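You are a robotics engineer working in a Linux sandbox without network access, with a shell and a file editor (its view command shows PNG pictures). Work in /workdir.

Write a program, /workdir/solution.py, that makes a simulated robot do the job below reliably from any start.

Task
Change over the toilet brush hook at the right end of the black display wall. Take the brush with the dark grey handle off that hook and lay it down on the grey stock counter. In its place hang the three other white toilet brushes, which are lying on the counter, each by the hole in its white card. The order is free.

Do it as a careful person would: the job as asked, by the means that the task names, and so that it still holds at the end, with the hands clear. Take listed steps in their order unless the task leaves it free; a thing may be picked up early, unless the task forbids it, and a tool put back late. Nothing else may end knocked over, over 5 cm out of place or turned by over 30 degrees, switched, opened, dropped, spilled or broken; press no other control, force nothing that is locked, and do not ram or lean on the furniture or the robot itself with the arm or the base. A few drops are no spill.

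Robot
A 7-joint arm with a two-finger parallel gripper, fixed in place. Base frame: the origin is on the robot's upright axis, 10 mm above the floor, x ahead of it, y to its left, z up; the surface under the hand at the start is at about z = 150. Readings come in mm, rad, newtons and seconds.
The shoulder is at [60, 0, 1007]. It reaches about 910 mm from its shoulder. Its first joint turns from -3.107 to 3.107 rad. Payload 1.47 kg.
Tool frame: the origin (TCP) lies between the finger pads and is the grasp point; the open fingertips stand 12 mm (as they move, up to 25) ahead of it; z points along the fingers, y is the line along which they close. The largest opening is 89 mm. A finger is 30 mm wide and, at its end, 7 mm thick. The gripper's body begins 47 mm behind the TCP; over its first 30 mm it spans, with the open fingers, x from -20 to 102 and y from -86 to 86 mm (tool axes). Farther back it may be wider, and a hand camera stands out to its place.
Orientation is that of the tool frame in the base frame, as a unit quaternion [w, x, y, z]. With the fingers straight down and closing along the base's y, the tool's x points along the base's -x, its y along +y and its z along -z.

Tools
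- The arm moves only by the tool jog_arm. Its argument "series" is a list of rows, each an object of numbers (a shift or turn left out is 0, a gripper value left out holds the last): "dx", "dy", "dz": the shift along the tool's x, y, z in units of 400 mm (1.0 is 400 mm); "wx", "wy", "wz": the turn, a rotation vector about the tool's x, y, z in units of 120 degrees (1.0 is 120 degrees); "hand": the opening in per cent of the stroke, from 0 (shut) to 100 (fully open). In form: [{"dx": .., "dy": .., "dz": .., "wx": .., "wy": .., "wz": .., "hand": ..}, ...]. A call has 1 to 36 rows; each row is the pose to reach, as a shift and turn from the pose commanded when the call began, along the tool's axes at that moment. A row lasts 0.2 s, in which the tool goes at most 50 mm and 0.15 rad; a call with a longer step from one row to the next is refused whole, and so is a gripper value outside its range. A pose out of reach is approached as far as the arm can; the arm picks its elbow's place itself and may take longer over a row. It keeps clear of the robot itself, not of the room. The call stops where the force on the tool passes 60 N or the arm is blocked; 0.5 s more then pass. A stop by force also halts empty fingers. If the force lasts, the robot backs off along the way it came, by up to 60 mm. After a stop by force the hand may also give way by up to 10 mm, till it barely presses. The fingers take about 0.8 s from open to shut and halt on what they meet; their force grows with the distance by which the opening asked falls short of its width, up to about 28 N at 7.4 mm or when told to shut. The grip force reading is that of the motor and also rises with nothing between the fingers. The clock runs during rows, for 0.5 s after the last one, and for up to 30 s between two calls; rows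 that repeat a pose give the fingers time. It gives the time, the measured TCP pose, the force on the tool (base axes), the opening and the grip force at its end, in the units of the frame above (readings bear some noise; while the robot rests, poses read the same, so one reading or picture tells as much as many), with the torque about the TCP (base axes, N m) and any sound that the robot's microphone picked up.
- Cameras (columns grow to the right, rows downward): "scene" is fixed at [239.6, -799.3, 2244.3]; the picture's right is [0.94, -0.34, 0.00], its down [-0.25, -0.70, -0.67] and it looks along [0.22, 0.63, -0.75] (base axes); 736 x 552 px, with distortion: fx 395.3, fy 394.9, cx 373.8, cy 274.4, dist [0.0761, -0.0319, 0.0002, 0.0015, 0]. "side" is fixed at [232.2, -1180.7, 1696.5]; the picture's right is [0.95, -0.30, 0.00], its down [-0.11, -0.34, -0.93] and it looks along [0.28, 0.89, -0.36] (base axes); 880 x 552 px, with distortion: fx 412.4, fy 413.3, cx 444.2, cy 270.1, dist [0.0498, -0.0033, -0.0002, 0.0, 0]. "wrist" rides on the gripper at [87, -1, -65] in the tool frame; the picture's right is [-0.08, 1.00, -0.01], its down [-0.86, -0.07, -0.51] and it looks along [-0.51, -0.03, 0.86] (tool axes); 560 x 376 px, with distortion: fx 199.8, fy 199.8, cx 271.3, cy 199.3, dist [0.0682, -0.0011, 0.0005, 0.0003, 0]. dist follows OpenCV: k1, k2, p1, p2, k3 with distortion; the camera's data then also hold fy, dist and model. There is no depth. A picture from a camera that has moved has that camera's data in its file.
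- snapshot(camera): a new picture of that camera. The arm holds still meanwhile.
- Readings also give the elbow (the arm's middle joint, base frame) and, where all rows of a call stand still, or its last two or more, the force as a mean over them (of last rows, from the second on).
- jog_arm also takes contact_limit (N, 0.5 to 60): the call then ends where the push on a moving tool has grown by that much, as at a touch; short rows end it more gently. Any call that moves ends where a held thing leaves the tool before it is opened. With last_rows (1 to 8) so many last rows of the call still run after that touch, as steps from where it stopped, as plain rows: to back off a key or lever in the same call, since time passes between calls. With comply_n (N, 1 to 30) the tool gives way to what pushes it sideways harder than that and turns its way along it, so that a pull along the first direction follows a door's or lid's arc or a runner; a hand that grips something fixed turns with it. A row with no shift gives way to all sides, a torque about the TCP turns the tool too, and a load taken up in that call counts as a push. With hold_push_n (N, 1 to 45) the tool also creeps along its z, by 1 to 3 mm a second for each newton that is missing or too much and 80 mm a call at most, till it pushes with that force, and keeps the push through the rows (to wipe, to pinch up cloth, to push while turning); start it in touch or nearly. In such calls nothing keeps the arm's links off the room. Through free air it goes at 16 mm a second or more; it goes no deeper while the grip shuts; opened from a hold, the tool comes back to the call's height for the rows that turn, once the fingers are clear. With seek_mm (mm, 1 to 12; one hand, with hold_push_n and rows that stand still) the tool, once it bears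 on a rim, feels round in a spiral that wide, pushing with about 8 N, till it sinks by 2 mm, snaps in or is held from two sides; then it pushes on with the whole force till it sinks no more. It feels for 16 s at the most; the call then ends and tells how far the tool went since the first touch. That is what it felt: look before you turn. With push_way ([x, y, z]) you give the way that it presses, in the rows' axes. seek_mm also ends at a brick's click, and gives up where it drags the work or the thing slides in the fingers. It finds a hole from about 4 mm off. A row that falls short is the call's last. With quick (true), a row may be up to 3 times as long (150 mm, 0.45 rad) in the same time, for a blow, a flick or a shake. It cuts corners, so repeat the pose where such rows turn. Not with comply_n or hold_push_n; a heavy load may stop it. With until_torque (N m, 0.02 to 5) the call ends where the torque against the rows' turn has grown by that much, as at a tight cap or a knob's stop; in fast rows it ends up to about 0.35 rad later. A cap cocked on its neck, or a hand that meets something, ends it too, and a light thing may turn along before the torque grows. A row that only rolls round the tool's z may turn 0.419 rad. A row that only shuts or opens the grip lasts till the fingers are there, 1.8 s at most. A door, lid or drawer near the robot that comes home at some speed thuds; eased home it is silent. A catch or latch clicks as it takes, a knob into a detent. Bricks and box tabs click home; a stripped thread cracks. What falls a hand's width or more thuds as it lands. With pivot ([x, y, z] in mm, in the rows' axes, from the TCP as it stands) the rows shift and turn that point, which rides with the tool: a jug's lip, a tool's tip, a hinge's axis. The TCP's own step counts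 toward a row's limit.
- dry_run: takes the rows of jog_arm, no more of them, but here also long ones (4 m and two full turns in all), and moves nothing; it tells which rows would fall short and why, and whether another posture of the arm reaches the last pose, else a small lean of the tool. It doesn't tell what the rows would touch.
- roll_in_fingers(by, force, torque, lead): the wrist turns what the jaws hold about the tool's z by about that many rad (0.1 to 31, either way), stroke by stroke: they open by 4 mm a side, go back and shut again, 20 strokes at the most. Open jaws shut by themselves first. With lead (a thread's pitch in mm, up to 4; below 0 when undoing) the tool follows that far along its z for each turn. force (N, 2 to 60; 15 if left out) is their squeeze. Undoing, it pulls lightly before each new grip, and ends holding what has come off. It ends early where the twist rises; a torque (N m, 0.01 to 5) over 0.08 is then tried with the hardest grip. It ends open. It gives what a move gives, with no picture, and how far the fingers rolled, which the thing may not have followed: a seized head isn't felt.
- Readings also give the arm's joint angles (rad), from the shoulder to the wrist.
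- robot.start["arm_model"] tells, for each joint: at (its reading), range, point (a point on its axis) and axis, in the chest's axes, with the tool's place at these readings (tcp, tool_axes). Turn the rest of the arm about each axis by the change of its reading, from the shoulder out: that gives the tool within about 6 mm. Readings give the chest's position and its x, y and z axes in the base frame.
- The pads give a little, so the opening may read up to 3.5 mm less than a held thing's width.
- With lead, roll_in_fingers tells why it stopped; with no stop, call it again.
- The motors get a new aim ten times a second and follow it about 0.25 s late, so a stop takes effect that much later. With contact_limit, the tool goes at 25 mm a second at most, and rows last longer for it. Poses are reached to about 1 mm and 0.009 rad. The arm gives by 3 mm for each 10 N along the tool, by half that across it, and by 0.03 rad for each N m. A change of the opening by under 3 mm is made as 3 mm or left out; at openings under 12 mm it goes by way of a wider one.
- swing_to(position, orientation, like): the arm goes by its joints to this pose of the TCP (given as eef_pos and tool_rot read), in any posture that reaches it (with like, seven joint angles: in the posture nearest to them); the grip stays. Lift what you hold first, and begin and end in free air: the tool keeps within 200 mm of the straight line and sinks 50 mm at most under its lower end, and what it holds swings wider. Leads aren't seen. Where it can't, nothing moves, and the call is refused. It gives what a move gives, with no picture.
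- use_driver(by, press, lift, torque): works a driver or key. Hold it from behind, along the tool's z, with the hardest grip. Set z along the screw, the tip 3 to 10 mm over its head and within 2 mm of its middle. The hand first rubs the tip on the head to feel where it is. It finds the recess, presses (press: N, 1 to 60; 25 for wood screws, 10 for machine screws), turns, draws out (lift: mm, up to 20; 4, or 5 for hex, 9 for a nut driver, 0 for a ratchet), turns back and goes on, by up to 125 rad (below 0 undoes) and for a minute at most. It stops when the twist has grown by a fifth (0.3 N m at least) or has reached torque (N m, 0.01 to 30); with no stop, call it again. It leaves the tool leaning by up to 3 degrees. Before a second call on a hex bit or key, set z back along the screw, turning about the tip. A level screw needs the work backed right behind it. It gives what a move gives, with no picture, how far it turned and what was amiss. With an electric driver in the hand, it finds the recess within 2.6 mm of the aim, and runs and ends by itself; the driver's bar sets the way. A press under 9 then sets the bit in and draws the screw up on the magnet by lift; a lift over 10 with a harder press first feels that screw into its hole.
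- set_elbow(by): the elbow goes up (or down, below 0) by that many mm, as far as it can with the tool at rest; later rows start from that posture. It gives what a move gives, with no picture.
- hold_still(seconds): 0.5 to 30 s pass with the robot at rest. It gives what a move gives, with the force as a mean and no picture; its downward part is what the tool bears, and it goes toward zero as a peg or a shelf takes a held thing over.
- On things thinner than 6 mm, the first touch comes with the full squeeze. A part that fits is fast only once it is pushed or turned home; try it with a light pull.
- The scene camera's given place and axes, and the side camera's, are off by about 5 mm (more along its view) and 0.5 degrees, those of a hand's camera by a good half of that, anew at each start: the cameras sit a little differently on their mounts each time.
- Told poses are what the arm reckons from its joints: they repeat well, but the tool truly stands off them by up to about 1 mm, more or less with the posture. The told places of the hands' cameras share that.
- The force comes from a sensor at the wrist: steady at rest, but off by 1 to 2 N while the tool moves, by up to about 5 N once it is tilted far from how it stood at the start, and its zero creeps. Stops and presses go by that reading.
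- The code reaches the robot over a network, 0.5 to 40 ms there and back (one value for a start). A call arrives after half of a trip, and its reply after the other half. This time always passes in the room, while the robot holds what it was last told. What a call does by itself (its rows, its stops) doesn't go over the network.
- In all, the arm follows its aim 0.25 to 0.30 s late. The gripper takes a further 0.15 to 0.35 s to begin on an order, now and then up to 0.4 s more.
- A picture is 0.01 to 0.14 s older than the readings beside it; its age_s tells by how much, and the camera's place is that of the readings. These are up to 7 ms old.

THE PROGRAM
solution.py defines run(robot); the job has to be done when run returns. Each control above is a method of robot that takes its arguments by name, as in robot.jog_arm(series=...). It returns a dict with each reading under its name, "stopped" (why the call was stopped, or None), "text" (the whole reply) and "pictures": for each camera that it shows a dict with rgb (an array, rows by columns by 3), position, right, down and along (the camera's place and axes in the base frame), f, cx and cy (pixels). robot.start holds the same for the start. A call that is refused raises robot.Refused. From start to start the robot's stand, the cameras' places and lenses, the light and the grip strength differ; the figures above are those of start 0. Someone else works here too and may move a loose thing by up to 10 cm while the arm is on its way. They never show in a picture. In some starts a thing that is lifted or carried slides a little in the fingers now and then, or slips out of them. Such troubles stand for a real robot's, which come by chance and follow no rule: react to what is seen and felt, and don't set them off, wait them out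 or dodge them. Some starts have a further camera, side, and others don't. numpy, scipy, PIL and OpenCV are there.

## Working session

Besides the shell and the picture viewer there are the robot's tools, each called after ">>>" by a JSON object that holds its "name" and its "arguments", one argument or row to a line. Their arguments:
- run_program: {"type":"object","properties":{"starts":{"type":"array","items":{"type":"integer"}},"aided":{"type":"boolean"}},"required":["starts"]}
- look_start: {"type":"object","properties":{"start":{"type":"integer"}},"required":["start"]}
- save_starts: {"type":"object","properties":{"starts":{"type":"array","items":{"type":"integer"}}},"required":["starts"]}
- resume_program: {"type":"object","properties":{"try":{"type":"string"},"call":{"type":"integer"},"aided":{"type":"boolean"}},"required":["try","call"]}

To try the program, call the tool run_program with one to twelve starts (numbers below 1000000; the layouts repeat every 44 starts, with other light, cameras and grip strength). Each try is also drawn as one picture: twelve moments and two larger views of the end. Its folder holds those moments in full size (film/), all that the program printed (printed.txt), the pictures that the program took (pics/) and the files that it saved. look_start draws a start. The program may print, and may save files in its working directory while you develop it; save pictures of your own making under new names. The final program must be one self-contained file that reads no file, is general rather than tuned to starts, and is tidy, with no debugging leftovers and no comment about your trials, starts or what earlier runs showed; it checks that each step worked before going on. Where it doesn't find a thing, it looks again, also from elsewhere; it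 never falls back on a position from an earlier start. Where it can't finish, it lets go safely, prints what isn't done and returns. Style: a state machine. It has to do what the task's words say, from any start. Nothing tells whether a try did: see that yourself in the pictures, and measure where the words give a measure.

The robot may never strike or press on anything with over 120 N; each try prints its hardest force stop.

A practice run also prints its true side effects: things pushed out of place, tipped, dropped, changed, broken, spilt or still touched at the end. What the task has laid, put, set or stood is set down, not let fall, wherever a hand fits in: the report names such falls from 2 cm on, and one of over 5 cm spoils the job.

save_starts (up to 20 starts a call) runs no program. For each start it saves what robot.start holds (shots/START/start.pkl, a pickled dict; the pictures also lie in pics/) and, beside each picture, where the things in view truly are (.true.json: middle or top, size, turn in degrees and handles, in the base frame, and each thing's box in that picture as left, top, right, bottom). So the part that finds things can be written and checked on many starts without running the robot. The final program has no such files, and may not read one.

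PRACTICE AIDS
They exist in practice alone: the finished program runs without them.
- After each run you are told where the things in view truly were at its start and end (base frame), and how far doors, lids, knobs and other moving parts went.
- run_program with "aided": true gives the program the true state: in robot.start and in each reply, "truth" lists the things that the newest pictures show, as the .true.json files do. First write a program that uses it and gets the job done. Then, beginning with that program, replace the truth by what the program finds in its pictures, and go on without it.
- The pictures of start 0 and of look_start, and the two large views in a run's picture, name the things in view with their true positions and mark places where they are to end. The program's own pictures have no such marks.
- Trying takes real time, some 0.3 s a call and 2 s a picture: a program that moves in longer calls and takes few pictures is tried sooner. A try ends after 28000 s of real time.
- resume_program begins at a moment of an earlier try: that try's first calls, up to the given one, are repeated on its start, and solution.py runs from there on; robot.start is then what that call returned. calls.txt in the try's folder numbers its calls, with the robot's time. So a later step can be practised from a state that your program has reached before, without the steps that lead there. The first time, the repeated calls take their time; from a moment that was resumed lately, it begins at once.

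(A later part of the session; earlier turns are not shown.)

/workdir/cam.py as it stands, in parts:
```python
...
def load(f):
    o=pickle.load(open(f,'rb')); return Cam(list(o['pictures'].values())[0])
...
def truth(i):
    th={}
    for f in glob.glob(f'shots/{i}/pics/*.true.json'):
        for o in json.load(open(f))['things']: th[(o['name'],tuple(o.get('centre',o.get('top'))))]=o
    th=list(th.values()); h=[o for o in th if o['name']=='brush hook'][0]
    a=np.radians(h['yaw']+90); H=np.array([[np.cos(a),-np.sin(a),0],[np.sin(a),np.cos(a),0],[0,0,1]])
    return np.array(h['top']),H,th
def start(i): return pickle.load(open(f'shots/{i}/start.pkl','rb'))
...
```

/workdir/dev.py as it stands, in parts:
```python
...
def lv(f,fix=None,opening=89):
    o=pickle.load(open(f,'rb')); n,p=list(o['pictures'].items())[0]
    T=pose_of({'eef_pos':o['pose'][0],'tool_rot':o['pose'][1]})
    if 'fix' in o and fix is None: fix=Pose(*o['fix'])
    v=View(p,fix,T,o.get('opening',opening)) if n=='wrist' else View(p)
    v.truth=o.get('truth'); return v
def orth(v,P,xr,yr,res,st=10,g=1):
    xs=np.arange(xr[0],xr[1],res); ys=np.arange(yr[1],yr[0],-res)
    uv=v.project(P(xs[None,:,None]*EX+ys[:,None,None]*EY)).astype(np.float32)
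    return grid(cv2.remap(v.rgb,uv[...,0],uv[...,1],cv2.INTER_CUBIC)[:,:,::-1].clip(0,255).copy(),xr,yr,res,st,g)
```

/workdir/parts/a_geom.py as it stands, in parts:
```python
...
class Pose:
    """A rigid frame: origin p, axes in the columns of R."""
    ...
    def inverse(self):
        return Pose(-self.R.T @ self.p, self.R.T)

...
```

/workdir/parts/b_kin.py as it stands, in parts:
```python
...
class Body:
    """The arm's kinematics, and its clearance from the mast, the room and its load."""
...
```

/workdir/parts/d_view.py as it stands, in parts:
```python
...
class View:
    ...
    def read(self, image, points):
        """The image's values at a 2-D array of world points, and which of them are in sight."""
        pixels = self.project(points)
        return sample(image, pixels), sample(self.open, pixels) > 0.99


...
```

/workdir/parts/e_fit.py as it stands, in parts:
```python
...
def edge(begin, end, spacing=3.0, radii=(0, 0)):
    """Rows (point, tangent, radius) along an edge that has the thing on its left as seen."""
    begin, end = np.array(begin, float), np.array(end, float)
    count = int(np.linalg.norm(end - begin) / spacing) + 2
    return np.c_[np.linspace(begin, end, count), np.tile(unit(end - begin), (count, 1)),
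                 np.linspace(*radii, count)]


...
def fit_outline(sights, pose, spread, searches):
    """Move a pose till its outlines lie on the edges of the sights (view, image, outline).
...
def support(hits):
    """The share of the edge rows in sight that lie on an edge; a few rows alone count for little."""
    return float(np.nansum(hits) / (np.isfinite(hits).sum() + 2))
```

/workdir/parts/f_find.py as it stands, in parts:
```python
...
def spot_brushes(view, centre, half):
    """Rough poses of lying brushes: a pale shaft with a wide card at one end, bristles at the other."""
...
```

```bash
cd /workdir; cat parts/d_view.py parts/e_fit.py parts/f_find.py
```

```text
# ---------------------------------------------------------------- pictures

class View:
    """One picture with its camera. fix corrects the told pose, in the camera's own axes."""

    def __init__(self, picture, fix=None, tool=None, opening=0.0):
        self.rgb = np.asarray(picture["rgb"]).astype(np.float32)
        self.grey = self.rgb.mean(axis=2)
        axes = np.array([picture["right"], picture["down"], picture["along"]], float).T
        self.told = Pose(picture["position"], turn(turn_vector(axes)))
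        self.pose = self.told * (fix or Pose())
        self.focal = np.array([picture["f"], picture.get("fy", picture["f"])], float)
        self.centre = np.array([picture["cx"], picture["cy"]], float)
        self.dist = np.array(picture.get("dist", np.zeros(5)), float)
        self.tool = tool
        self.open = np.pad(np.ones(np.array(self.grey.shape) - 4, np.float32), 2)
        if tool is not None:
            self._mask_gripper(opening / 2)

    def _mask_gripper(self, half):
        tip = fingertip_reach(2 * half) + 4
        parts = [[(x, y, z) for x in (-20, 31) for y in (-62, 62) for z in (-60, -45)]]
        for side in (-1, 1):
            pad = [(x, side * y, tip - 40) for x in (-19, 19) for y in (half - 3, half + 22)]
            parts.append(pad + [(x, side * y, tip) for x in (-19, 19) for y in (half - 3, half + 13)])
            parts.append(pad + [(x, side * y, -48) for x in (-22, 22) for y in (12, half + 55)])
        for corners in parts:
            outline = self.project(self.tool(corners)).clip(-3000, 3000).astype(np.int32)
            cv2.fillConvexPoly(self.open, cv2.convexHull(outline), 0)

    def project(self, points):
        local = (points - self.pose.p) @ self.pose.R
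        depth = np.maximum(local[..., 2], 0.45 * np.hypot(local[..., 0], local[..., 1]) + 1e-6)
        x, y = local[..., 0] / depth, local[..., 1] / depth
        k1, k2, p1, p2, k3 = self.dist
        r2 = x * x + y * y
        radial = 1 + r2 * (k1 + r2 * (k2 + r2 * k3))
        bent = np.stack([x * radial + 2 * p1 * x * y + p2 * (r2 + 2 * x * x),
                         y * radial + p1 * (r2 + 2 * y * y) + 2 * p2 * x * y], axis=-1)
        return bent * self.focal + self.centre

    def rays(self, pixels):
        K = np.array([[self.focal[0], 0, self.centre[0]], [0, self.focal[1], self.centre[1]], [0, 0, 1]])
        flat = cv2.undistortPoints(np.asarray(pixels, float).reshape(-1, 1, 2), K, self.dist)[:, 0]
        return unit(np.c_[flat, np.ones(len(flat))]) @ self.pose.R.T

    def read(self, image, points):
        """The image's values at a 2-D array of world points, and which of them are in sight."""
        pixels = self.project(points)
        return sample(image, pixels), sample(self.open, pixels) > 0.99


def fingertip_reach(opening):
    """How far the fingertips stand ahead of the TCP."""
    return 25 - 13 * (opening / 89) ** 2.5


def sample(image, pixels):
    pixels = pixels.astype(np.float32)
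    return cv2.remap(image, pixels[..., 0], pixels[..., 1], cv2.INTER_LINEAR, borderMode=cv2.BORDER_REPLICATE)


def blur(image, sigma):
    return cv2.GaussianBlur(image, (0, 0), sigma)


def peak_shift(left, middle, right):
    """The offset of a parabola's top from the middle one of three samples."""
    return np.clip(0.5 * (right - left) / np.maximum(2 * middle - left - right, 1e-9), -0.5, 0.5)


def floor_plan(centre, half, cell):
    """A level square of points round centre: rows run along y, columns along x."""
    steps = np.arange(-half, half + cell, cell)
    return centre + steps[None, :, None] * EX + steps[:, None, None] * EY


def grain(view, plan):
    """The fine texture that a view shows on a plane, with plain edges held down."""
    grey, seen = view.read(view.grey, plan)
    fine = blur(grey, 0.8) - blur(grey, 3)
    return fine / np.sqrt(blur(fine * fine, 3) + 0.3) * seen, seen


def calibrate(views, centre):
    """The hand camera's correction and the counter's height, from its grain in several views."""
    unknown = np.zeros(7 + 6 * len(views))
    spread = np.r_[[3] * 3, [0.006] * 3, 20, np.tile([0.35] * 3 + [0.0008] * 3, len(views))]

    def on_counter(values, index, rays):
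        values = values * spread
        pose = views[index].told.nudged(values[7 + 6 * index:]).nudged(values)
        rays = rays @ pose.R.T
        return pose.p[:2] + rays[:, :2] * ((centre[2] + values[6] - pose.p[2]) / rays[:, 2:])

    def misfit(values):
        return np.concatenate([(on_counter(values, i, a) - on_counter(values, j, b)).ravel()
                               for i, j, a, b in pairs])

    for search in (24, 5):
        plan = floor_plan(centre + unknown[6] * spread[6] * EZ, 400, 1.25)
        pairs = match_grain(views, plan, search)
        if sum(len(pair[2]) for pair in pairs) < 40:
            raise Trouble("the counter's top is not seen well enough")
        for scale in (8, 3, 1, 0.6):
            weights = 1 / np.hypot(scale, misfit(unknown)) / 1.5
            unknown = optimize.least_squares(lambda v: np.r_[misfit(v) * weights, v], unknown, max_nfev=5).x
        fix = Pose().nudged(unknown * spread)
        for view in views:
            view.pose = view.told * fix
    print("calib", (unknown * spread)[:3].round(2), np.degrees((unknown * spread)[3:6]).round(2), "h", round(centre[2] + unknown[6] * spread[6], 2), "n", [len(p[2]) for p in pairs], "res", np.median(np.abs(misfit(unknown))).round(2), "arm", np.abs(unknown[7:]).max().round(1))  #DBG
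    return fix, centre[2] + unknown[6] * spread[6]


def match_grain(views, plan, search, half=16):
    """For each pair of views, the rays (camera axes) to patches of a plane that both show."""
    grains = [grain(view, plan) for view in views]
    whole = [ndimage.minimum_filter(seen, 2 * half + 9) for _, seen in grains]
    cell = plan[0, 1, 0] - plan[0, 0, 0]
    spots = range(half + search, len(plan) - half - search, 24)
    pairs = []
    for i, j in zip(*np.triu_indices(len(views), 1)):
        first, second = [], []
        for row, col in ((r, c) for r in spots for c in spots if whole[i][r, c] and whole[j][r, c]):
            wide = half + search
            score = cv2.matchTemplate(grains[j][0][row - wide:row + wide, col - wide:col + wide],
                                      grains[i][0][row - half:row + half, col - half:col + half],
                                      cv2.TM_CCOEFF_NORMED)
            r, c = np.unravel_index(score.argmax(), score.shape)
            if score[r, c] > 0.45 and 0 < min(r, c) and max(r, c) < 2 * search \
                    and (score > 0.7 * score[r, c]).sum() < 14:
                shift = (c - search + peak_shift(*score[r, c - 1:c + 2]),
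                         r - search + peak_shift(*score[r - 1:r + 2, c]), 0)
                first.append(plan[row, col])
                second.append(plan[row, col] + cell * np.array(shift))
        if first:
            pairs.append((i, j, views[i].pose.inverse()(first), views[j].pose.inverse()(second)))
    return pairs


# ---------------------------------------------------------------- fitting outlines to pictures

def edge(begin, end, spacing=3.0, radii=(0, 0)):
    """Rows (point, tangent, radius) along an edge that has the thing on its left as seen."""
    begin, end = np.array(begin, float), np.array(end, float)
    count = int(np.linalg.norm(end - begin) / spacing) + 2
    return np.c_[np.linspace(begin, end, count), np.tile(unit(end - begin), (count, 1)),
                 np.linspace(*radii, count)]


def rod(begin, end, radii, spacing=3.0):
    """Both sides of a round rod."""
    return np.r_[edge(begin, end, spacing, radii), edge(end, begin, spacing, radii[::-1])]


def silhouette(outline, eye):
    """Where an outline's edges lie when seen from eye, and their outward directions."""
    points, tangents, radii = outline[:, :3], outline[:, 3:6], outline[:, 6:7]
    sight = eye - points
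    sight -= tangents * (sight * tangents).sum(axis=1, keepdims=True)
    outward = np.cross(tangents, unit(sight))
    share = np.minimum(radii / np.linalg.norm(sight, axis=1, keepdims=True), 0.9)
    return points + radii * (share * unit(sight) + np.sqrt(1 - share ** 2) * outward), outward


def find_edges(view, image, outline, pose, search):
    """Look across each edge, up to search mm, for the place where the image drops outwards."""
    points, outward = silhouette(outline, pose.inverse()(view.pose.p))
    pixels = view.project(pose(points))
    along = unit(view.project(pose(points + 0.5 * outline[:, 3:6])) - pixels)
    across = view.project(pose(points + outward)) - pixels
    across -= along * (across * along).sum(axis=1, keepdims=True)
    reach = np.maximum(2.0, search * np.linalg.norm(across, axis=1))
    across = unit(across)
    steps = np.arange(-2 * int(min(reach.max(), 40)) - 4, 2 * int(min(reach.max(), 40)) + 5) / 2
    profile = np.mean([sample(image, (pixels + side * along)[:, None] + steps[:, None] * across[:, None])
                       for side in (-1.5, -0.5, 0.5, 1.5)], axis=0)
    drop = -ndimage.gaussian_filter1d(profile, 1.6, axis=1, order=1, mode="nearest")
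    best = (drop * np.maximum(0, 1 - (steps / (1.3 * reach[:, None])) ** 2))[:, 1:-1].argmax(axis=1) + 1
    before, top, after = (drop[np.arange(len(best)), best + k] for k in (-1, 0, 1))
    offset = steps[best] + peak_shift(before, top, after) / 2
    seen = sample(view.open, pixels[None])[0] > 0.99
    weight = seen * (top >= np.maximum(before, after)) * np.clip((top - 1) / 2, 0, 1)
    return points, pixels + offset[:, None] * across, across, weight, seen


def fit_outline(sights, pose, spread, searches):
    """Move a pose till its outlines lie on the edges of the sights (view, image, outline).

    spread tells how far the pose may be off. Returns the pose and, for each sight, one value
    per outline row: 1 on an edge, 0 off it, NaN out of sight.
    """
    change = np.zeros(6)

    def misfit(values):
        moved = pose.nudged(values * spread)
        return np.concatenate([((view.project(moved(points)) - found) * across).sum(axis=1)
                               for (view, _, _), (points, found, across, _, _) in zip(sights, edges)])

    for search in searches:
        edges = [find_edges(*sight, pose.nudged(change * spread), search) for sight in sights]
        strength = np.concatenate([found[3] for found in edges])
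        for scale in np.geomspace(max(1, search), max(0.5, search / 6), 5):
            errors = misfit(change)
            J = np.array([(misfit(change + 0.01 * step) - errors) / 0.01 for step in np.eye(6)])
            weighted = J * strength / (1 + (errors / scale) ** 2) ** 2
            change -= np.linalg.solve(weighted @ J.T + np.eye(6), weighted @ errors + change)
    hits = np.where(np.concatenate([found[4] for found in edges]),
                    (np.abs(misfit(change)) < 1) & (strength > 0.2), np.nan)
    return pose.nudged(change * spread), np.split(hits, np.cumsum([len(s[2]) for s in sights])[:-1])


def support(hits):
    """The share of the edge rows in sight that lie on an edge; a few rows alone count for little."""
    return float(np.nansum(hits) / (np.isfinite(hits).sum() + 2))


# ---------------------------------------------------------------- the carded brushes
# A brush's frame lies on its shaft at the card's lower edge, x towards the hole, z up as it lay.

CARD_LENGTH, CARD_WIDTH, CARD_OFFSET = 165.0, 79.0, 11.0
HOLE_X = 144.5
SHAFT_HEIGHT = 12.0


def spot_brushes(view, centre, half):
    """Rough poses of lying brushes: a pale shaft with a wide card at one end, bristles at the other."""
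    cell = 4.0
    plan = floor_plan(centre + SHAFT_HEIGHT * EZ, half, cell)
    pale, seen = view.read(blur(view.rgb.min(axis=2), 0.6), plan)
    pale = np.log(np.where(seen, pale, np.median(pale[seen]) if seen.any() else 0) + 20).astype(np.float32)
    size, middle = pale.shape, (len(pale) - 1) / 2
    best, heading = np.zeros(size, np.float32), np.zeros(size)
    for degrees in range(0, 360, 3):
        spin = cv2.getRotationMatrix2D((middle, middle), degrees, 1)
        turned = cv2.warpAffine(pale, spin, size, borderMode=cv2.BORDER_REPLICATE)

        def strip(x0, x1, y, width):
            mean = cv2.blur(turned, (int((x1 - x0) / cell) | 1, int(width / cell) | 1))
            return np.roll(mean, (-round(y / cell), -round((x0 + x1) / 2 / cell)), axis=(0, 1))

        white, ground = [], []
        for x in (-185, -125, -65):
            white.append(strip(x, x + 50, 0, 8))
            ground.append(np.maximum(strip(x, x + 50, 22, 8), strip(x, x + 50, -22, 8)))
        for y in (-26, 26):
            white += [strip(8, 32, y, 12), strip(50, 150, y, 12)]
            ground += [strip(-32, -8, y, 12), strip(-130, -40, y, 12)]
        white, ground = np.array(white), np.array(ground)
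        bristles = ground.mean(axis=0) - strip(-265, -215, 0, 52)
        card_end = white.mean(axis=0) - strip(180, 200, 0, 60) + 0.2
        contrast = np.log(np.clip([*(white - ground), bristles, card_end], 1e-4, 0.4)).mean(axis=0)
        score = np.exp(contrast - 2.5 * white.std(axis=0) - 2 * ground.std(axis=0))
        score = cv2.warpAffine(score, spin, size, flags=cv2.WARP_INVERSE_MAP | cv2.INTER_LINEAR)
        heading[score > best] = rad(degrees)
        best = np.maximum(best, score)
    peaks = np.argwhere((best == ndimage.maximum_filter(best, 19)) & (best > 0.08))
    peaks = sorted(map(tuple, peaks), key=lambda peak: -best[peak])[:8]
    return [(level(plan[peak], heading[peak]), float(best[peak])) for peak in peaks]


def room_heading(view):
    """The direction of the room's level edges, to within a quarter turn."""
    lines = cv2.createLineSegmentDetector().detect(np.uint8(16 * np.sqrt(view.grey.clip(0, 254))))[0][:, 0]
    lengths = np.linalg.norm(lines[:, :2] - lines[:, 2:], axis=1)
    normals = unit(np.cross(view.rays(lines[:, :2]), view.rays(lines[:, 2:])))
    useful = (lengths > 20) & (np.abs(normals[:, 2]) > 0.1) & (np.abs(normals[:, 2]) < 0.95)
    headings = np.arctan2(normals[useful, 1], normals[useful, 0])
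    trials = np.radians(np.arange(0, 90, 0.1))
    votes = np.exp((np.cos(4 * (headings - trials[:, None])) - 1) / (4 * rad(1)) ** 2) @ lengths[useful]
    return float(trials[votes.argmax()])
```

```bash
cd /workdir; cat cam.py dev.py mont.py exlib.py ex2.py ex3.py ex4.py
```

```text
import numpy as np,cv2,pickle
class Cam:
    def __init__(s,p):
        s.rgb=np.asarray(p['rgb']); s.o=np.array(p['position'],float)
        s.M=np.array([p['right'],p['down'],p['along']],float)
        s.K=np.array([[p['f'],0,p['cx']],[0,p.get('fy',p['f']),p['cy']],[0,0,1.]]); s.d=np.array(p.get('dist',np.zeros(5)),float)
    def proj(s,P):
        P=np.asarray(P,float); c=(P.reshape(-1,3)-s.o)@s.M.T
        return cv2.projectPoints(c,np.zeros(3),np.zeros(3),s.K,s.d)[0].reshape(P.shape[:-1]+(2,))
    def ray(s,uv):
        uv=np.asarray(uv,float); n=cv2.undistortPointsIter(uv.reshape(-1,1,2),s.K,s.d,None,None,(3,50,1e-9)).reshape(-1,2)
        r=np.c_[n,np.ones(len(n))]@s.M; return (r/np.linalg.norm(r,axis=1)[:,None]).reshape(uv.shape[:-1]+(3,))
def load(f):
    o=pickle.load(open(f,'rb')); return Cam(list(o['pictures'].values())[0])
def ortho(c,O,ex,ey,xr,yr,res):
    xs=np.arange(xr[0],xr[1],res); ys=np.arange(yr[1],yr[0],-res)
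    P=O+xs[None,:,None]*ex+ys[:,None,None]*ey
    uv=c.proj(P).astype(np.float32)
    return cv2.remap(c.rgb,uv[...,0],uv[...,1],cv2.INTER_CUBIC)[:,:,::-1].copy()
def grid(im,xr,yr,res,st,g=1):
    im=(255*(im/255.)**g).astype(np.uint8)
    for x in np.arange(np.ceil(xr[0]/st)*st,xr[1],st):
        for y in np.arange(np.ceil(yr[0]/st)*st,yr[1],st):
            cv2.circle(im,(int(round((x-xr[0])/res)),int(round((yr[1]-y)/res))),1,(0,0,255),-1)
        cv2.putText(im,f'{x:.0f}',(int((x-xr[0])/res)-12,10),0,0.35,(0,255,255),1)
    for y in np.arange(np.ceil(yr[0]/st)*st,yr[1],st): cv2.putText(im,f'{y:.0f}',(0,int((yr[1]-y)/res)+3),0,0.35,(0,255,255),1)
    return im
import json,glob,math
def truth(i):
    th={}
    for f in glob.glob(f'shots/{i}/pics/*.true.json'):
        for o in json.load(open(f))['things']: th[(o['name'],tuple(o.get('centre',o.get('top'))))]=o
    th=list(th.values()); h=[o for o in th if o['name']=='brush hook'][0]
    a=np.radians(h['yaw']+90); H=np.array([[np.cos(a),-np.sin(a),0],[np.sin(a),np.cos(a),0],[0,0,1]])
    return np.array(h['top']),H,th
def start(i): return pickle.load(open(f'shots/{i}/start.pkl','rb'))
def hcam(i,name):
    c=Cam(start(i)['pictures'][name]); O,H,_=truth(i); c.o=H.T@(c.o-O); c.M=c.M@H; return c
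def tri(obs):
    A=np.zeros((3,3));b=np.zeros(3)
    for c,uv in obs:
        r=c.ray(uv); P=np.eye(3)-np.outer(r,r); A+=P; b+=P@c.o
    X=np.linalg.solve(A,b); return X.round(1),[np.linalg.norm(c.proj(X)-uv).round(1) for c,uv in obs]
import glob,pickle,time,sys,os
for f in sorted(glob.glob('/workdir/parts/*.py')): exec(compile(open(f).read(),f,'exec'))
from cam import truth,start,grid
np.set_printoptions(precision=2,suppress=True,linewidth=200)
def lv(f,fix=None,opening=89):
    o=pickle.load(open(f,'rb')); n,p=list(o['pictures'].items())[0]
    T=pose_of({'eef_pos':o['pose'][0],'tool_rot':o['pose'][1]})
    if 'fix' in o and fix is None: fix=Pose(*o['fix'])
    v=View(p,fix,T,o.get('opening',opening)) if n=='wrist' else View(p)
    v.truth=o.get('truth'); return v
def orth(v,P,xr,yr,res,st=10,g=1):
    xs=np.arange(xr[0],xr[1],res); ys=np.arange(yr[1],yr[0],-res)
    uv=v.project(P(xs[None,:,None]*EX+ys[:,None,None]*EY)).astype(np.float32)
    return grid(cv2.remap(v.rgb,uv[...,0],uv[...,1],cv2.INTER_CUBIC)[:,:,::-1].clip(0,255).copy(),xr,yr,res,st,g)
import sys,pickle,cv2,numpy as np
# usage: mont.py dir scale cols gamma names...
d=sys.argv[1]; sc=float(sys.argv[2]); cols=int(sys.argv[3]); g=float(sys.argv[4]); ims=[]
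for n in sys.argv[5:]:
    if n.endswith('.png') or n.endswith('.jpg'): im=cv2.imread(f'{d}/{n}')
    else:
        o=pickle.load(open(f'{d}/{n}.pkl','rb')); im=list(o['pictures'].values())[0]['rgb'][:,:,::-1]
    im=(255*(im/255.)**g).astype(np.uint8)
    im=cv2.resize(im,None,fx=sc,fy=sc,interpolation=cv2.INTER_CUBIC if sc>=1 else cv2.INTER_AREA)
    if ims and im.shape!=ims[0].shape: im=cv2.resize(im,ims[0].shape[1::-1])
    cv2.putText(im,n[-24:],(5,15),0,0.5,(0,255,255),1); ims.append(im)
while len(ims)%cols: ims.append(ims[0]*0)
cv2.imwrite('v/a.png',np.vstack([np.hstack(ims[i:i+cols]) for i in range(0,len(ims),cols)]))

import pickle
np.set_printoptions(precision=2,suppress=True,linewidth=200)
def setup(robot):
    a=Arm(robot); th=robot.start['truth']
    h=[o for o in th if o['name']=='brush hook'][0]
    F=level(h['top'],rad(h['yaw']+90))
    a.body.room=[(F,(-368,-1800,-1700),(228,-484,-750)),(F,(100,-450,-2000),(500,2000,1000)),(F,(228,-2000,-2000),(500,2000,1000)),(F,(-900,40,-2000),(-400,1000,-505)),(F,(-45,105,-90),(200,200,400)),(F,(-150,-60,-450),(200,40,140))]
    return a,F,th
def snap(a,name,cam='wrist'):
    o=a.robot.snapshot(camera=cam); o['pose']=(a.reading['eef_pos'],a.reading['tool_rot']); o['q']=a.reading['joint angles']
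    pickle.dump(o,open(f'{name}.pkl','wb')); return o
def say(a,t):
    r=a.reading; print(t,r['time'],r['eef_pos'],'F',r['force'],'T',r['ft_torque'],'w',r['grip_width'],r['gripper_force'],r['stopped'])
def down(F,p,yaw,tilt=0): return F*level(p,rad(yaw))*Pose(R=turn(-rad(tilt)*EY)@POINT_DOWN)
def ahead(F,p,yaw,pitch): return F*level(p,rad(yaw))*Pose(R=turn(-rad(pitch)*EY)@POINT_AHEAD)
CAM=np.array([87,0,-65.]); LOOK=np.array([-.51,0,.86])
def aim(P,dist): return P*Pose(-CAM-dist*LOOK)
def run(robot):
    a,F,th=setup(robot)
    for k,(x,y,yaw,tilt,d) in enumerate([(-120,-640,90,0,380),(-120,-660,-90,45,380),(-150,-640,180,5,330),(-50,-620,0,45,330),(-300,-680,90,25,220)]):
        a.travel(aim(down(F,(x,y,-740),yaw,tilt),d)); snap(a,f'c{k}')
    print(a.reading['text'])
    for k,(yaw,pitch,d) in enumerate([(40,40,260),(10,40,240),(60,50,220)]):
        a.travel(aim(ahead(F,(-120,0,-40),yaw,pitch),d)); snap(a,f'h{k}')
    a.grip(50)
    G=ahead(F,(-109,0,-175),0,15)*Pose((0,0,-5))
    a.travel(G*Pose((0,0,-70))); snap(a,'g0')
    a.line(G,10); say(a,'at'); snap(a,'g1')
    a.grip(0); say(a,'closed'); a.feel(); say(a,'feel'); snap(a,'g2')
    G=a.pose
    for dx,dz in (0,3),(-12,3),(-22,4),(-30,7),(-36,11),(-44,15),(-55,18):
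        a.line(G.shifted(F.R@[dx,0,dz]),3); say(a,f'un {dx}')
    snap(a,'s0','side'); snap(a,'g3')
    hold=G.inverse()*F*Pose((-109,0,0))
    a.load=np.c_[hold([[0,0,z] for z in range(10,-440,-50)]),np.full(9,40.)]
    a.line(a.pose.shifted(F.R@[-40,-100,-30]))
    L=down(F,(-140,-840,-750+19),180,15)*Pose((0,0,-5))
    a.travel(L.shifted(80*EZ)); say(a,'above'); snap(a,'g4')
    a.line(L.shifted(15*EZ))
    a.line(L.shifted(-8*EZ),3,contact_limit=3); say(a,'touch'); print(a.reading['text']); snap(a,'g5')
    a.grip(50); a.load=None; a.line(a.pose.shifted(100*EZ)); snap(a,'g6')
    a.grip(89)
    for k,(yaw,pitch,d) in enumerate([(35,35,170),(0,45,170),(55,60,170),(80,35,170)]):
        try: a.travel(aim(ahead(F,(-130,0,0),yaw,pitch),d)); snap(a,f'k{k}')
        except Trouble as e: print(k,e)
    a.grip(50)
    G=down(F,(-205,-623,-738),180,30)*Pose((0,0,-20))
    a.travel(G.shifted(80*EZ)); snap(a,'p0')
    a.line(G.shifted(30*EZ)); snap(a,'p1')
    a.line(G,5); say(a,'at'); snap(a,'p2')
    a.grip(0); say(a,'closed'); snap(a,'p3')
    a.line(a.pose.shifted(120*EZ),15); say(a,'lifted'); snap(a,'p4')
    hold=G.inverse()*F*Pose((-205,-623,-738))
    a.load=np.c_[hold([[x,0,0] for x in range(-170,250,50)]),np.full(9,42.)]
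    a.travel(ahead(F,(-250,0,-165),0,15)); say(a,'front'); snap(a,'p5'); o=snap(a,'s1','side'); print(o['truth'])
def run(robot):
    o=robot.snapshot(camera='side'); r=robot.hold_still(seconds=0.5)
    print(robot.start.keys())
    robot.start={**robot.start,**r,'truth':o['truth']}
    a,F,th=setup(robot)
    rim=lambda o:[t for t in o['truth'] if t['name'][:3] in('rim','bro')]
    G=a.pose
    hold=G.inverse()*F*Pose((-109-55,0,18))
    a.load=np.c_[hold([[0,0,z] for z in range(10,-440,-50)]),np.full(9,40.)]
    a.line(a.pose.shifted(F.R@[-35,0,0]),10); say(a,'back')
    a.line(a.pose.shifted(F.R@[0,-100,-30])); say(a,'side'); print(rim(snap(a,'g3')))
    L=down(F,(-70,-830,-750+19),0,15)*Pose((0,0,-5))
    a.travel(L.shifted(80*EZ)); say(a,'above'); print(rim(snap(a,'g4')))
    a.line(L.shifted(15*EZ))
    a.line(L.shifted(-8*EZ),3,contact_limit=3); say(a,'touch'); print(a.reading['text']); print(rim(snap(a,'g5')))
    a.grip(50); a.load=None; a.line(a.pose.shifted(100*EZ)); print(rim(snap(a,'g6')))
    a.grip(89)
    for k,(yaw,pitch,d) in enumerate([(35,20,170),(0,30,170),(55,30,170),(80,20,170)]):
        try: a.travel(aim(ahead(F,(-130,0,-60),yaw,pitch),d)); snap(a,f'k{k}')
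        except Trouble as e: print(k,e)
    a.grip(50)
    G=down(F,(-205,-623,-738),180,30)*Pose((0,0,-20))
    a.travel(G.shifted(80*EZ)); snap(a,'p0')
    a.line(G.shifted(30*EZ)); snap(a,'p1')
    a.line(G,5); say(a,'at'); snap(a,'p2')
    a.grip(0); say(a,'closed'); snap(a,'p3')
    a.line(a.pose.shifted(120*EZ),15); say(a,'lifted'); print(rim(snap(a,'p4')))
    hold=G.inverse()*F*Pose((-205,-623,-738))
    a.load=np.c_[hold([[x,0,0] for x in range(-170,250,50)]),np.full(9,42.)]
    a.travel(ahead(F,(-250,0,-165),0,15)); say(a,'front'); snap(a,'p5'); o=snap(a,'s1','side'); print(rim(o))
def run(robot):
    r=robot.hold_still(seconds=0.5)
    robot.start={**robot.start,**r,'truth':[{'name':'brush hook','top':[605,341,1661],'yaw':-90}]}
    a,F,th=setup(robot)
    def rim(o): return [(t['centre'],t['yaw'],t['tilt'],t['foot_top_z']) for t in o['truth'] if t['name'][:3] in('bro',)]
    a.grip(38)
    k=0
    for s,tilt in (125,0),(125,40),(100,40),(85,40),(85,20),(85,0),(65,0),(65,40):
        G=down(F,(-245+s,-623,-750),180,tilt); G=G.shifted((2+24*math.cos(rad(tilt))+15*math.sin(rad(tilt)))*EZ)
        h=G.p[2]-F((0,0,-738))[2]; G=G.shifted(F.R@[h*math.tan(rad(tilt)),0,0]*(0.6))
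        a.travel(G.shifted(60*EZ)); a.line(G,10); f0,t0=a.feel(2); print('==',s,tilt,f0,rim(snap(a,f'a{k}')))
        a.grip(0); say(a,'closed')
        a.line(G.shifted(80*EZ),15); print(rim(snap(a,f'b{k}'))); f,t=a.feel(5); print(f-f0,t-t0,a.width,rim(snap(a,f'c{k}')))
        a.line(G,8); a.grip(38); a.line(G.shifted(60*EZ)); k+=1
```

View /workdir/start0/pics/000_side.png

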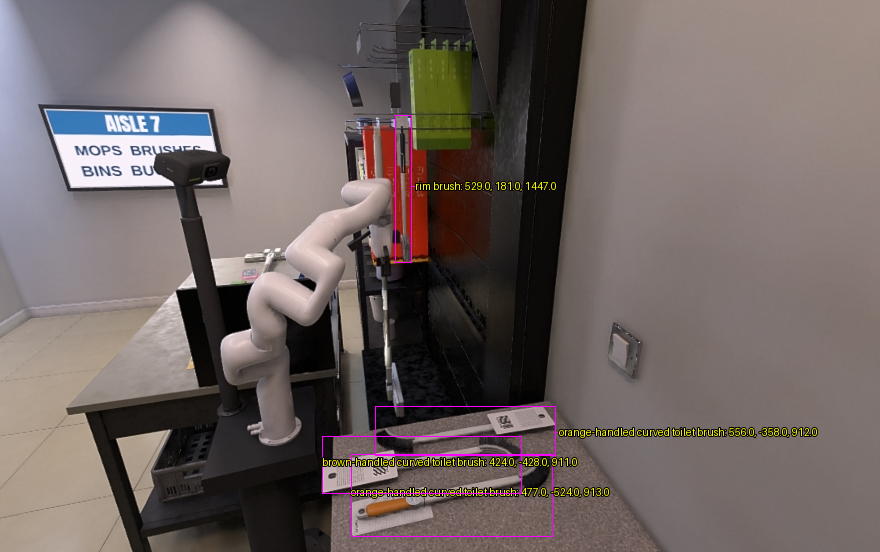

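```bash
cd /workdir; python3 mont.py runs/006_start28 1 3 0.8 c0 c1 c2 c3 c4 h0 h1 h2 g0
```

```text
(no output)
```

View /workdir/v/a.png

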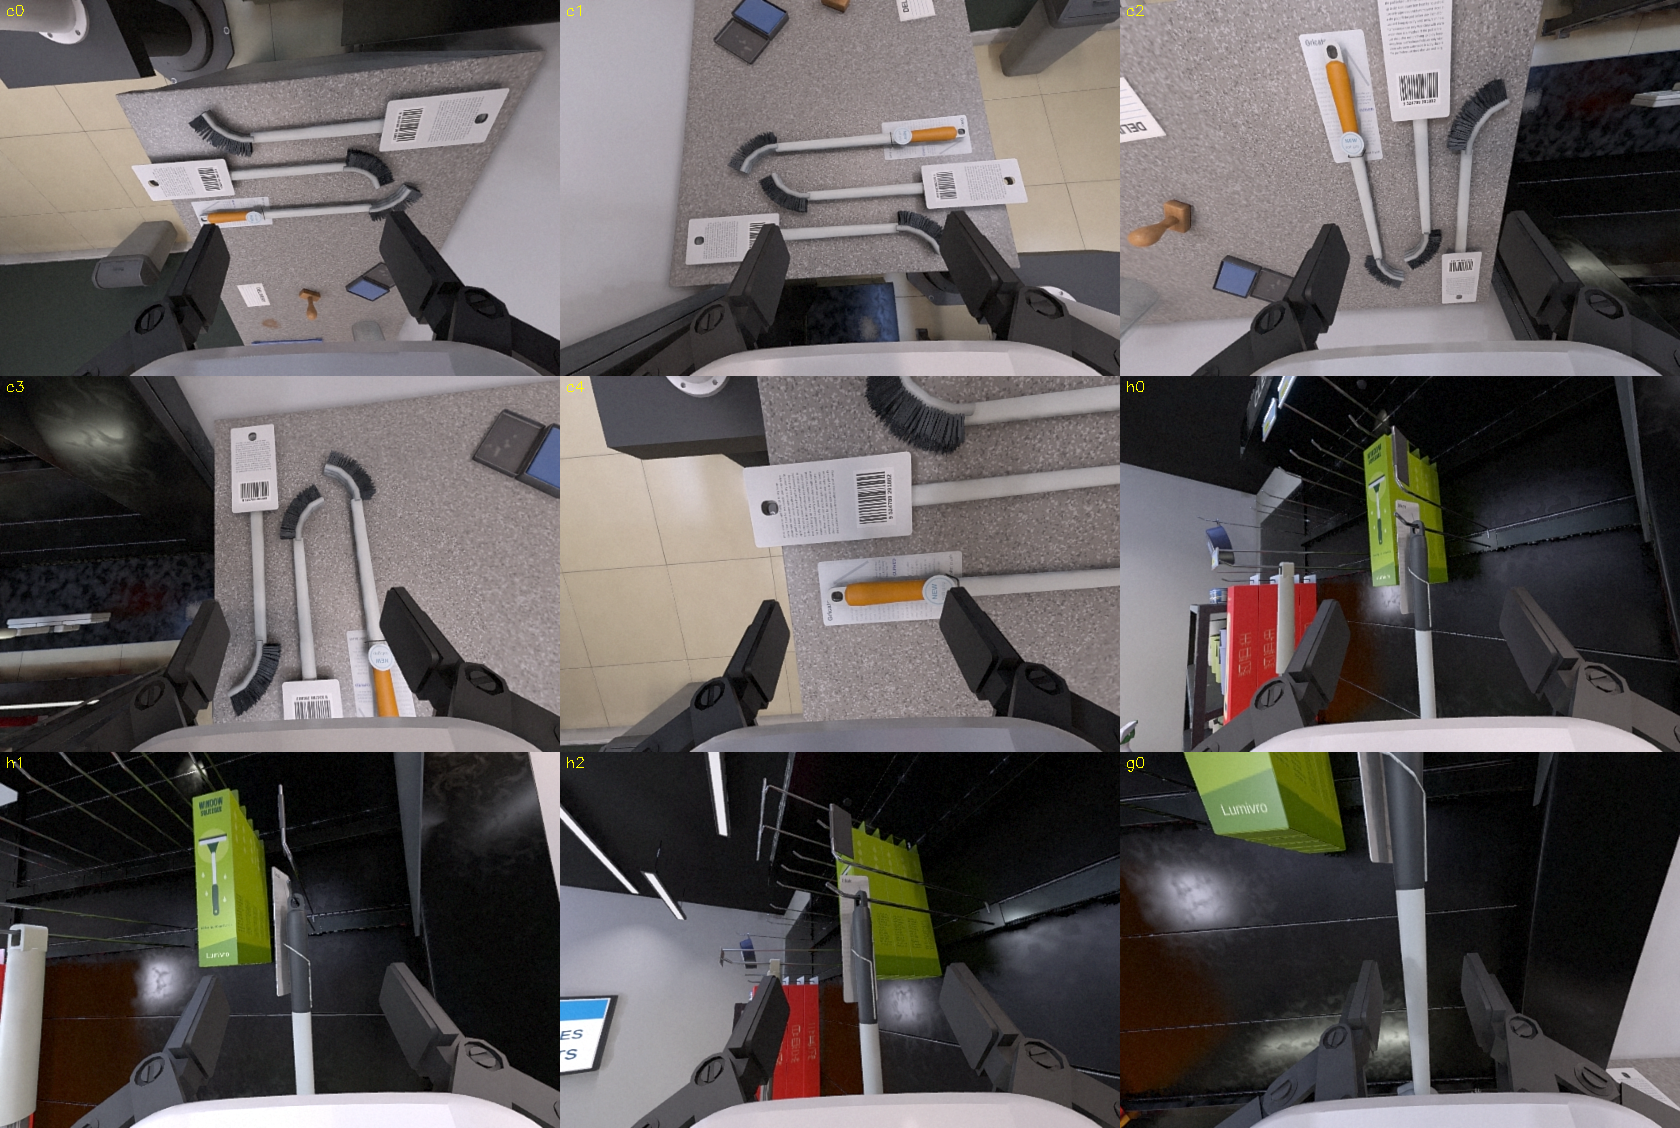

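```bash
cd /workdir; python3 mont.py runs 1 3 0.7 008_start28/k0 008_start28/k1 008_start28/k2 008_start28/k3 008_start28/g4 008_start28/g6 009_start28/c1 009_start28/c2 009_start28/c4
```

```text
(no output)
```

View /workdir/v/a.png

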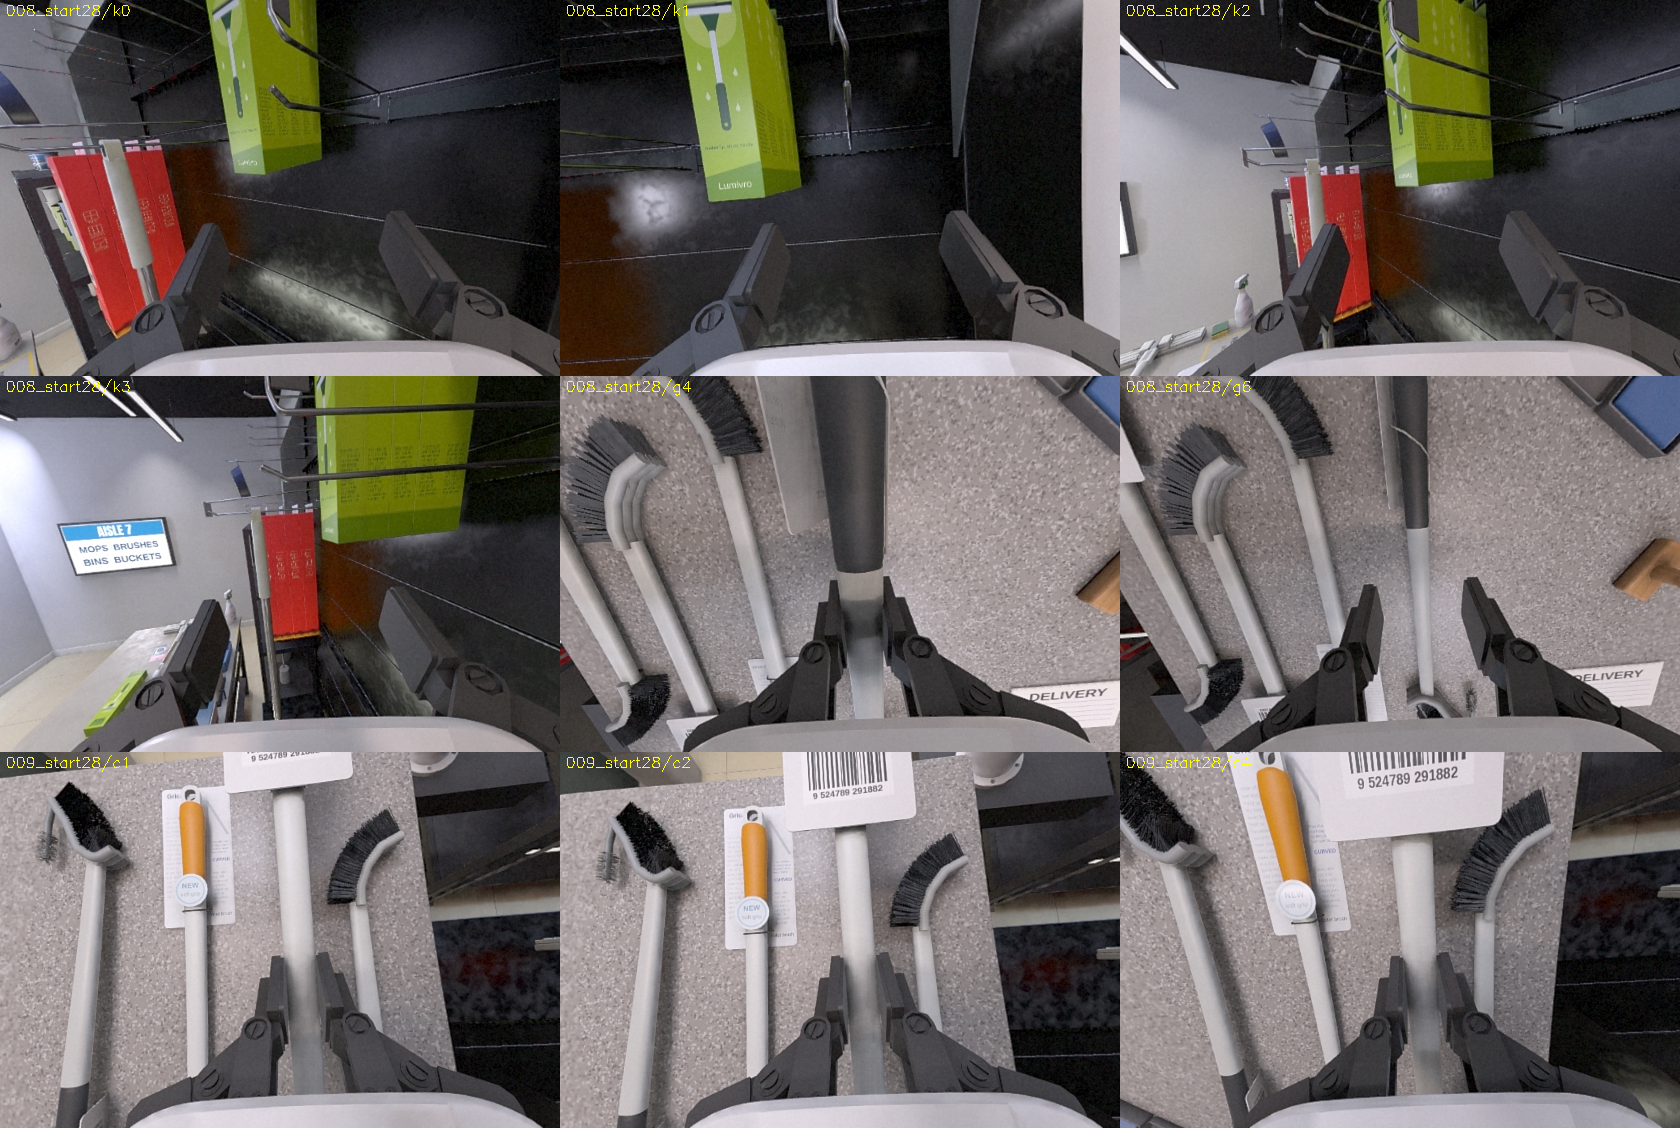

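```bash
cd /workdir; cat > t2.py <<'E'
exec(open('dev.py').read())
for i in range(44):
    O,H,th=truth(i); s=start(i); b=Body(s)
    out=f"{i:2d} sh {(H.T@(b.shoulder-O)).round()}"
    for o in sorted(th,key=lambda o:-(H.T@(np.array(o.get('centre',o.get('top')))-O))[1]):
        c=H.T@(np.array(o.get('centre',o.get('top')))-O)
        if 'brush' in o['name']: out+=f" |{o['name'][:3]} {np.array(o['size']).round().astype(int).tolist()}"
        elif c[1]<-700: out+=f" {o['name'][:4]}{c[:2].round().astype(int).tolist()}"
    print(out.replace(', ',','))
E
python3 t2.py
```

```text
 0 sh [-564. -230. -643.] |bru [5,305] |rim [90,37,485] |ora [90,27,467] |bro [90,26,467] |ora [90,28,467]
 1 sh [-545. -338. -645.] |bru [5,305] |rim [90,37,485] |ora [90,27,467] |bro [90,26,467] |ora [90,28,467]
 2 sh [-558. -332. -660.] |bru [5,305] |rim [90,37,485] |ora [90,27,467] |bro [90,26,467] |ora [90,28,467] stoc[-70,-1130]
 3 sh [-564. -337. -651.] |bru [5,305] |rim [90,37,485] |ora [90,27,467] |bro [90,26,467] |ora [90,28,467] stoc[-68,-1130]
 4 sh [-462. -229. -657.] |bru [5,305] |rim [90,37,485] |ora [90,27,467] |bro [90,26,467] |ora [90,28,467]
 5 sh [-620. -231. -643.] |bru [5,305] |rim [90,37,485] |ora [90,27,467] |bro [90,26,467] |ora [90,28,467]
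 6 sh [-586. -296. -652.] |bru [5,305] |rim [90,37,485] |ora [90,27,467] |bro [90,26,467] |ora [90,28,467] stoc[-76,-1130]
 7 sh [-564. -283. -655.] |bru [5,305] |rim [90,37,485] |ora [90,27,467] |bro [90,26,467] |ora [90,28,467]
 8 sh [-551. -363. -658.] |bru [5,305] |rim [90,37,485] |ora [90,27,467] |bro [90,26,467] |ora [90,28,467]
 9 sh [-531. -261. -644.] |bru [5,305] |rim [90,37,485] |ora [90,27,467] |bro [90,26,467] |ora [90,28,467]
10 sh [-493. -213. -660.] |bru [5,305] |rim [90,37,485] |ora [90,27,467] |bro [90,26,467] |ora [90,28,467] stoc[-76,-1130]
11 sh [-526. -224. -656.] |bru [5,305] |rim [90,37,485] |ora [90,27,467] |bro [90,26,467] |ora [90,28,467] stoc[-84,-1130]
12 sh [-579. -292. -650.] |bru [5,305] |rim [90,37,485] |ora [90,27,467] |bro [90,26,467] |ora [90,28,467]
13 sh [-523. -262. -658.] |bru [5,305] |rim [90,37,485] |ora [90,27,467] |bro [90,26,467] |ora [90,28,467] stoc[-84,-1129]
14 sh [-539. -227. -648.] |bru [5,305] |rim [90,37,485] |ora [90,27,467] |bro [90,26,467] |ora [90,28,467]
15 sh [-524. -256. -658.] |bru [5,305] |rim [90,37,485] |ora [90,27,467] |bro [90,26,467] |ora [90,28,467]
16 sh [-635. -229. -644.] |bru [5,305] |rim [90,37,485] |ora [90,27,467] |bro [90,26,467] |ora [90,28,467] stoc[-85,-1129]
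17 sh [-519. -252. -648.] |bru [5,305] |rim [90,37,485] |ora [90,27,467] |bro [90,26,467] |ora [90,28,467]
18 sh [-606. -285. -645.] |bru [5,305] |rim [90,37,485] |ora [90,27,467] |bro [90,26,467] |ora [90,28,467] stoc[-75,-1129]
19 sh [-578. -233. -655.] |bru [5,305] |rim [90,37,485] |ora [90,27,467] |bro [90,26,467] |ora [90,28,467] stoc[-80,-1129]
20 sh [-568. -312. -650.] |bru [5,305] |rim [90,37,485] |ora [90,27,467] |bro [90,26,467] |ora [90,28,467] stoc[-83,-1129]
21 sh [-454. -254. -660.] |bru [5,305] |rim [90,37,485] |ora [90,27,467] |bro [90,26,467] |ora [90,28,467]
22 sh [-614. -233. -660.] |bru [5,305] |rim [90,37,485] |ora [90,27,467] |bro [90,26,467] |ora [90,28,467] stoc[-87,-1129]
23 sh [-561. -248. -644.] |bru [5,305] |rim [90,37,485] |ora [90,27,467] |bro [90,26,467] |ora [90,28,467]
24 sh [-500. -211. -657.] |bru [5,305] |rim [90,37,485] |ora [90,27,467] |bro [90,26,467] |ora [90,28,467] stoc[-85,-1129]
25 sh [-544. -320. -661.] |bru [5,305] |rim [90,37,485] |ora [90,27,467] |bro [90,26,467] |ora [90,28,467]
26 sh [-620. -260. -657.] |bru [5,305] |rim [90,37,485] |ora [90,27,467] |bro [90,26,467] |ora [90,28,467] stoc[-84,-1129]
27 sh [-615. -292. -646.] |bru [5,305] |rim [90,37,485] |ora [90,27,467] |bro [90,26,467] |ora [90,28,467]
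28 sh [-545. -341. -654.] |bru [5,305] |rim [90,37,485] |ora [90,27,467] |bro [90,26,467] |ora [90,28,467]
29 sh [-607. -262. -657.] |bru [5,305] |rim [90,37,485] |ora [90,27,467] |bro [90,26,467] |ora [90,28,467]
30 sh [-571. -301. -648.] |bru [5,305] |rim [90,37,485] |ora [90,27,467] |bro [90,26,467] |ora [90,28,467]
31 sh [-590. -317. -651.] |bru [5,305] |rim [90,37,485] |ora [90,27,467] |bro [90,26,467] |ora [90,28,467] stoc[-76,-1130]
32 sh [-612. -225. -644.] |bru [5,305] |rim [90,37,485] |ora [90,27,467] |bro [90,26,467] |ora [90,28,467]
33 sh [-576. -301. -646.] |bru [5,305] |rim [90,37,485] |ora [90,27,467] |bro [90,26,467] |ora [90,28,467] stoc[-68,-1130]
34 sh [-555. -323. -661.] |bru [5,305] |rim [90,37,485] |ora [90,27,467] |bro [90,26,467] |ora [90,28,467]
35 sh [-597. -257. -647.] |bru [5,305] |rim [90,37,485] |ora [90,27,467] |bro [90,26,467] |ora [90,28,467] stoc[-82,-1129]
36 sh [-590. -249. -654.] |bru [5,305] |rim [90,37,485] |ora [90,27,467] |bro [90,26,467] |ora [90,28,467]
37 sh [-492. -295. -655.] |bru [5,305] |rim [90,37,485] |ora [90,27,467] |bro [90,26,467] |ora [90,28,467] stoc[-87,-1129]
38 sh [-468. -245. -646.] |bru [5,305] |rim [90,37,485] |ora [90,27,467] |bro [90,26,467] |ora [90,28,467] stoc[-75,-1130]
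39 sh [-542. -231. -654.] |bru [5,305] |rim [90,37,485] |ora [90,27,467] |bro [90,26,467] |ora [90,28,467] stoc[-82,-1130]
40 sh [-522. -263. -650.] |bru [5,305] |rim [90,37,485] |ora [90,27,467] |bro [90,26,467] |ora [90,28,467]
41 sh [-593. -293. -643.] |bru [5,305] |rim [90,37,485] |ora [90,27,467] |bro [90,26,467] |ora [90,28,467]
42 sh [-556. -234. -654.] |bru [5,305] |rim [90,37,485] |ora [90,27,467] |bro [90,26,467] |ora [90,28,467]
43 sh [-561. -260. -648.] |bru [5,305] |rim [90,37,485] |ora [90,27,467] |bro [90,26,467] |ora [90,28,467] stoc[-85,-1130]
```

```bash
cd /workdir; cat > t3.py <<'E'
exec(open('dev.py').read())
fix=Pose(*pickle.load(open('fix28.pkl','rb')))
O,H,th=truth(28); F=Pose(O,H)
vs=[lv(f'runs/006_start28/c{k}.pkl',fix) for k in range(5)]
cen=F((-100,-640,-750))
for v in vs:
    t=time.time(); r=spot_brushes(v,cen,500); print(round(time.time()-t,2),[(tuple((F.inverse()*p).p[:2].round().astype(int).tolist()),round(math.degrees((F.inverse()*p).yaw)),round(s,2)) for p,s in r])
def card(z,w=39.5,L=165,m=8):
    return [edge((m,-w,z),(L-m,-w,z)),edge((L,-w+m,z),(L,w-m,z)),edge((L-m,w,z),(m,w,z)),np.r_[edge((0,w-m,z),(0,14,z)),edge((0,-14,z),(0,-w+m,z))]]
shaft=rod((-10,0,0),(-190,0,0),(10.5,8.8),5)
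ims=[]
for p,s in spot_brushes(vs[0],cen,500)[:3]:
    res=[]
    for z in (11,-11):
        parts=card(z)+[shaft]; o=np.concatenate(parts)
        t=time.time()
        P,h=fit_outline([(v,v.rgb.min(axis=2),o) for v in vs],p,np.array([15,15,3,.08,.02,.1]),(16,8,4,2,1))
        print(z,(F.inverse()*P).p,np.degrees(Rotation.from_matrix((F.inverse()*P).R).as_euler('xyz')),[round(support(x),2) for x in h],round(time.time()-t,2))
        res.append((sum(support(x) for x in h),z,P))
    _,z,P=max(res,key=lambda r:r[0])
    ims.append(np.hstack([orth(v,P*Pose((0,0,z)),(-30,180),(-50,50),0.4,20) for v in (vs[0],vs[1],vs[4])]))
cv2.imwrite('v/a.png',np.vstack(ims))
E
python3 t3.py
```

```text
0.89 [((-236, -628), 180, 0.28), ((28, -560), 0, 0.28), ((-192, -728), 180, 0.16), ((232, -624), -30, 0.09)]
0.88 [((-240, -628), 180, 0.26), ((-172, -728), 180, 0.24), ((16, -564), 0, 0.18), ((232, -576), 6, 0.13), ((232, -496), 33, 0.08)]
0.9 [((-228, -624), 180, 0.34), ((-180, -728), 180, 0.3), ((24, -556), 0, 0.29), ((-108, -744), -174, 0.09)]
0.94 [((16, -556), 0, 0.33), ((248, -760), 87, 0.11), ((-136, -1128), 90, 0.11), ((-88, -1124), 93, 0.11), ((-44, -1124), 96, 0.1), ((208, -160), 87, 0.08)]
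0.94 [((-36, -728), 0, 0.13), ((-240, -628), 180, 0.11), ((-196, -744), -63, 0.1), ((-44, -624), 0, 0.1), ((-428, -700), 180, 0.09), ((-460, -604), 180, 0.09), ((-408, -612), -174, 0.08)]
11 [-241.27 -627.69 -739.63] [  -0.54   -0.02 -179.85] [0.76, 0.87, 0.92, 0.89, 0.83] 0.11
-11 [-239.1  -628.11 -727.8 ] [  -0.91   -4.22 -179.75] [0.44, 0.64, 0.68, 0.53, 0.51] 0.11
11 [  22.86 -558.78 -739.68] [-1.43  0.19 -0.02] [0.72, 0.9, 0.74, 0.8, 0.54] 0.11
-11 [  21.88 -558.47 -728.72] [-0.44 -3.91 -0.02] [0.41, 0.81, 0.55, 0.59, 0.21] 0.11
11 [-181.28 -730.17 -749.2 ] [  2.7    3.59 179.73] [0.19, 0.52, 0.55, 0.44, 0.54] 0.11
-11 [-181.15 -729.78 -737.59] [  1.62  -0.43 179.93] [0.69, 0.82, 0.77, 0.81, 0.88] 0.11
```

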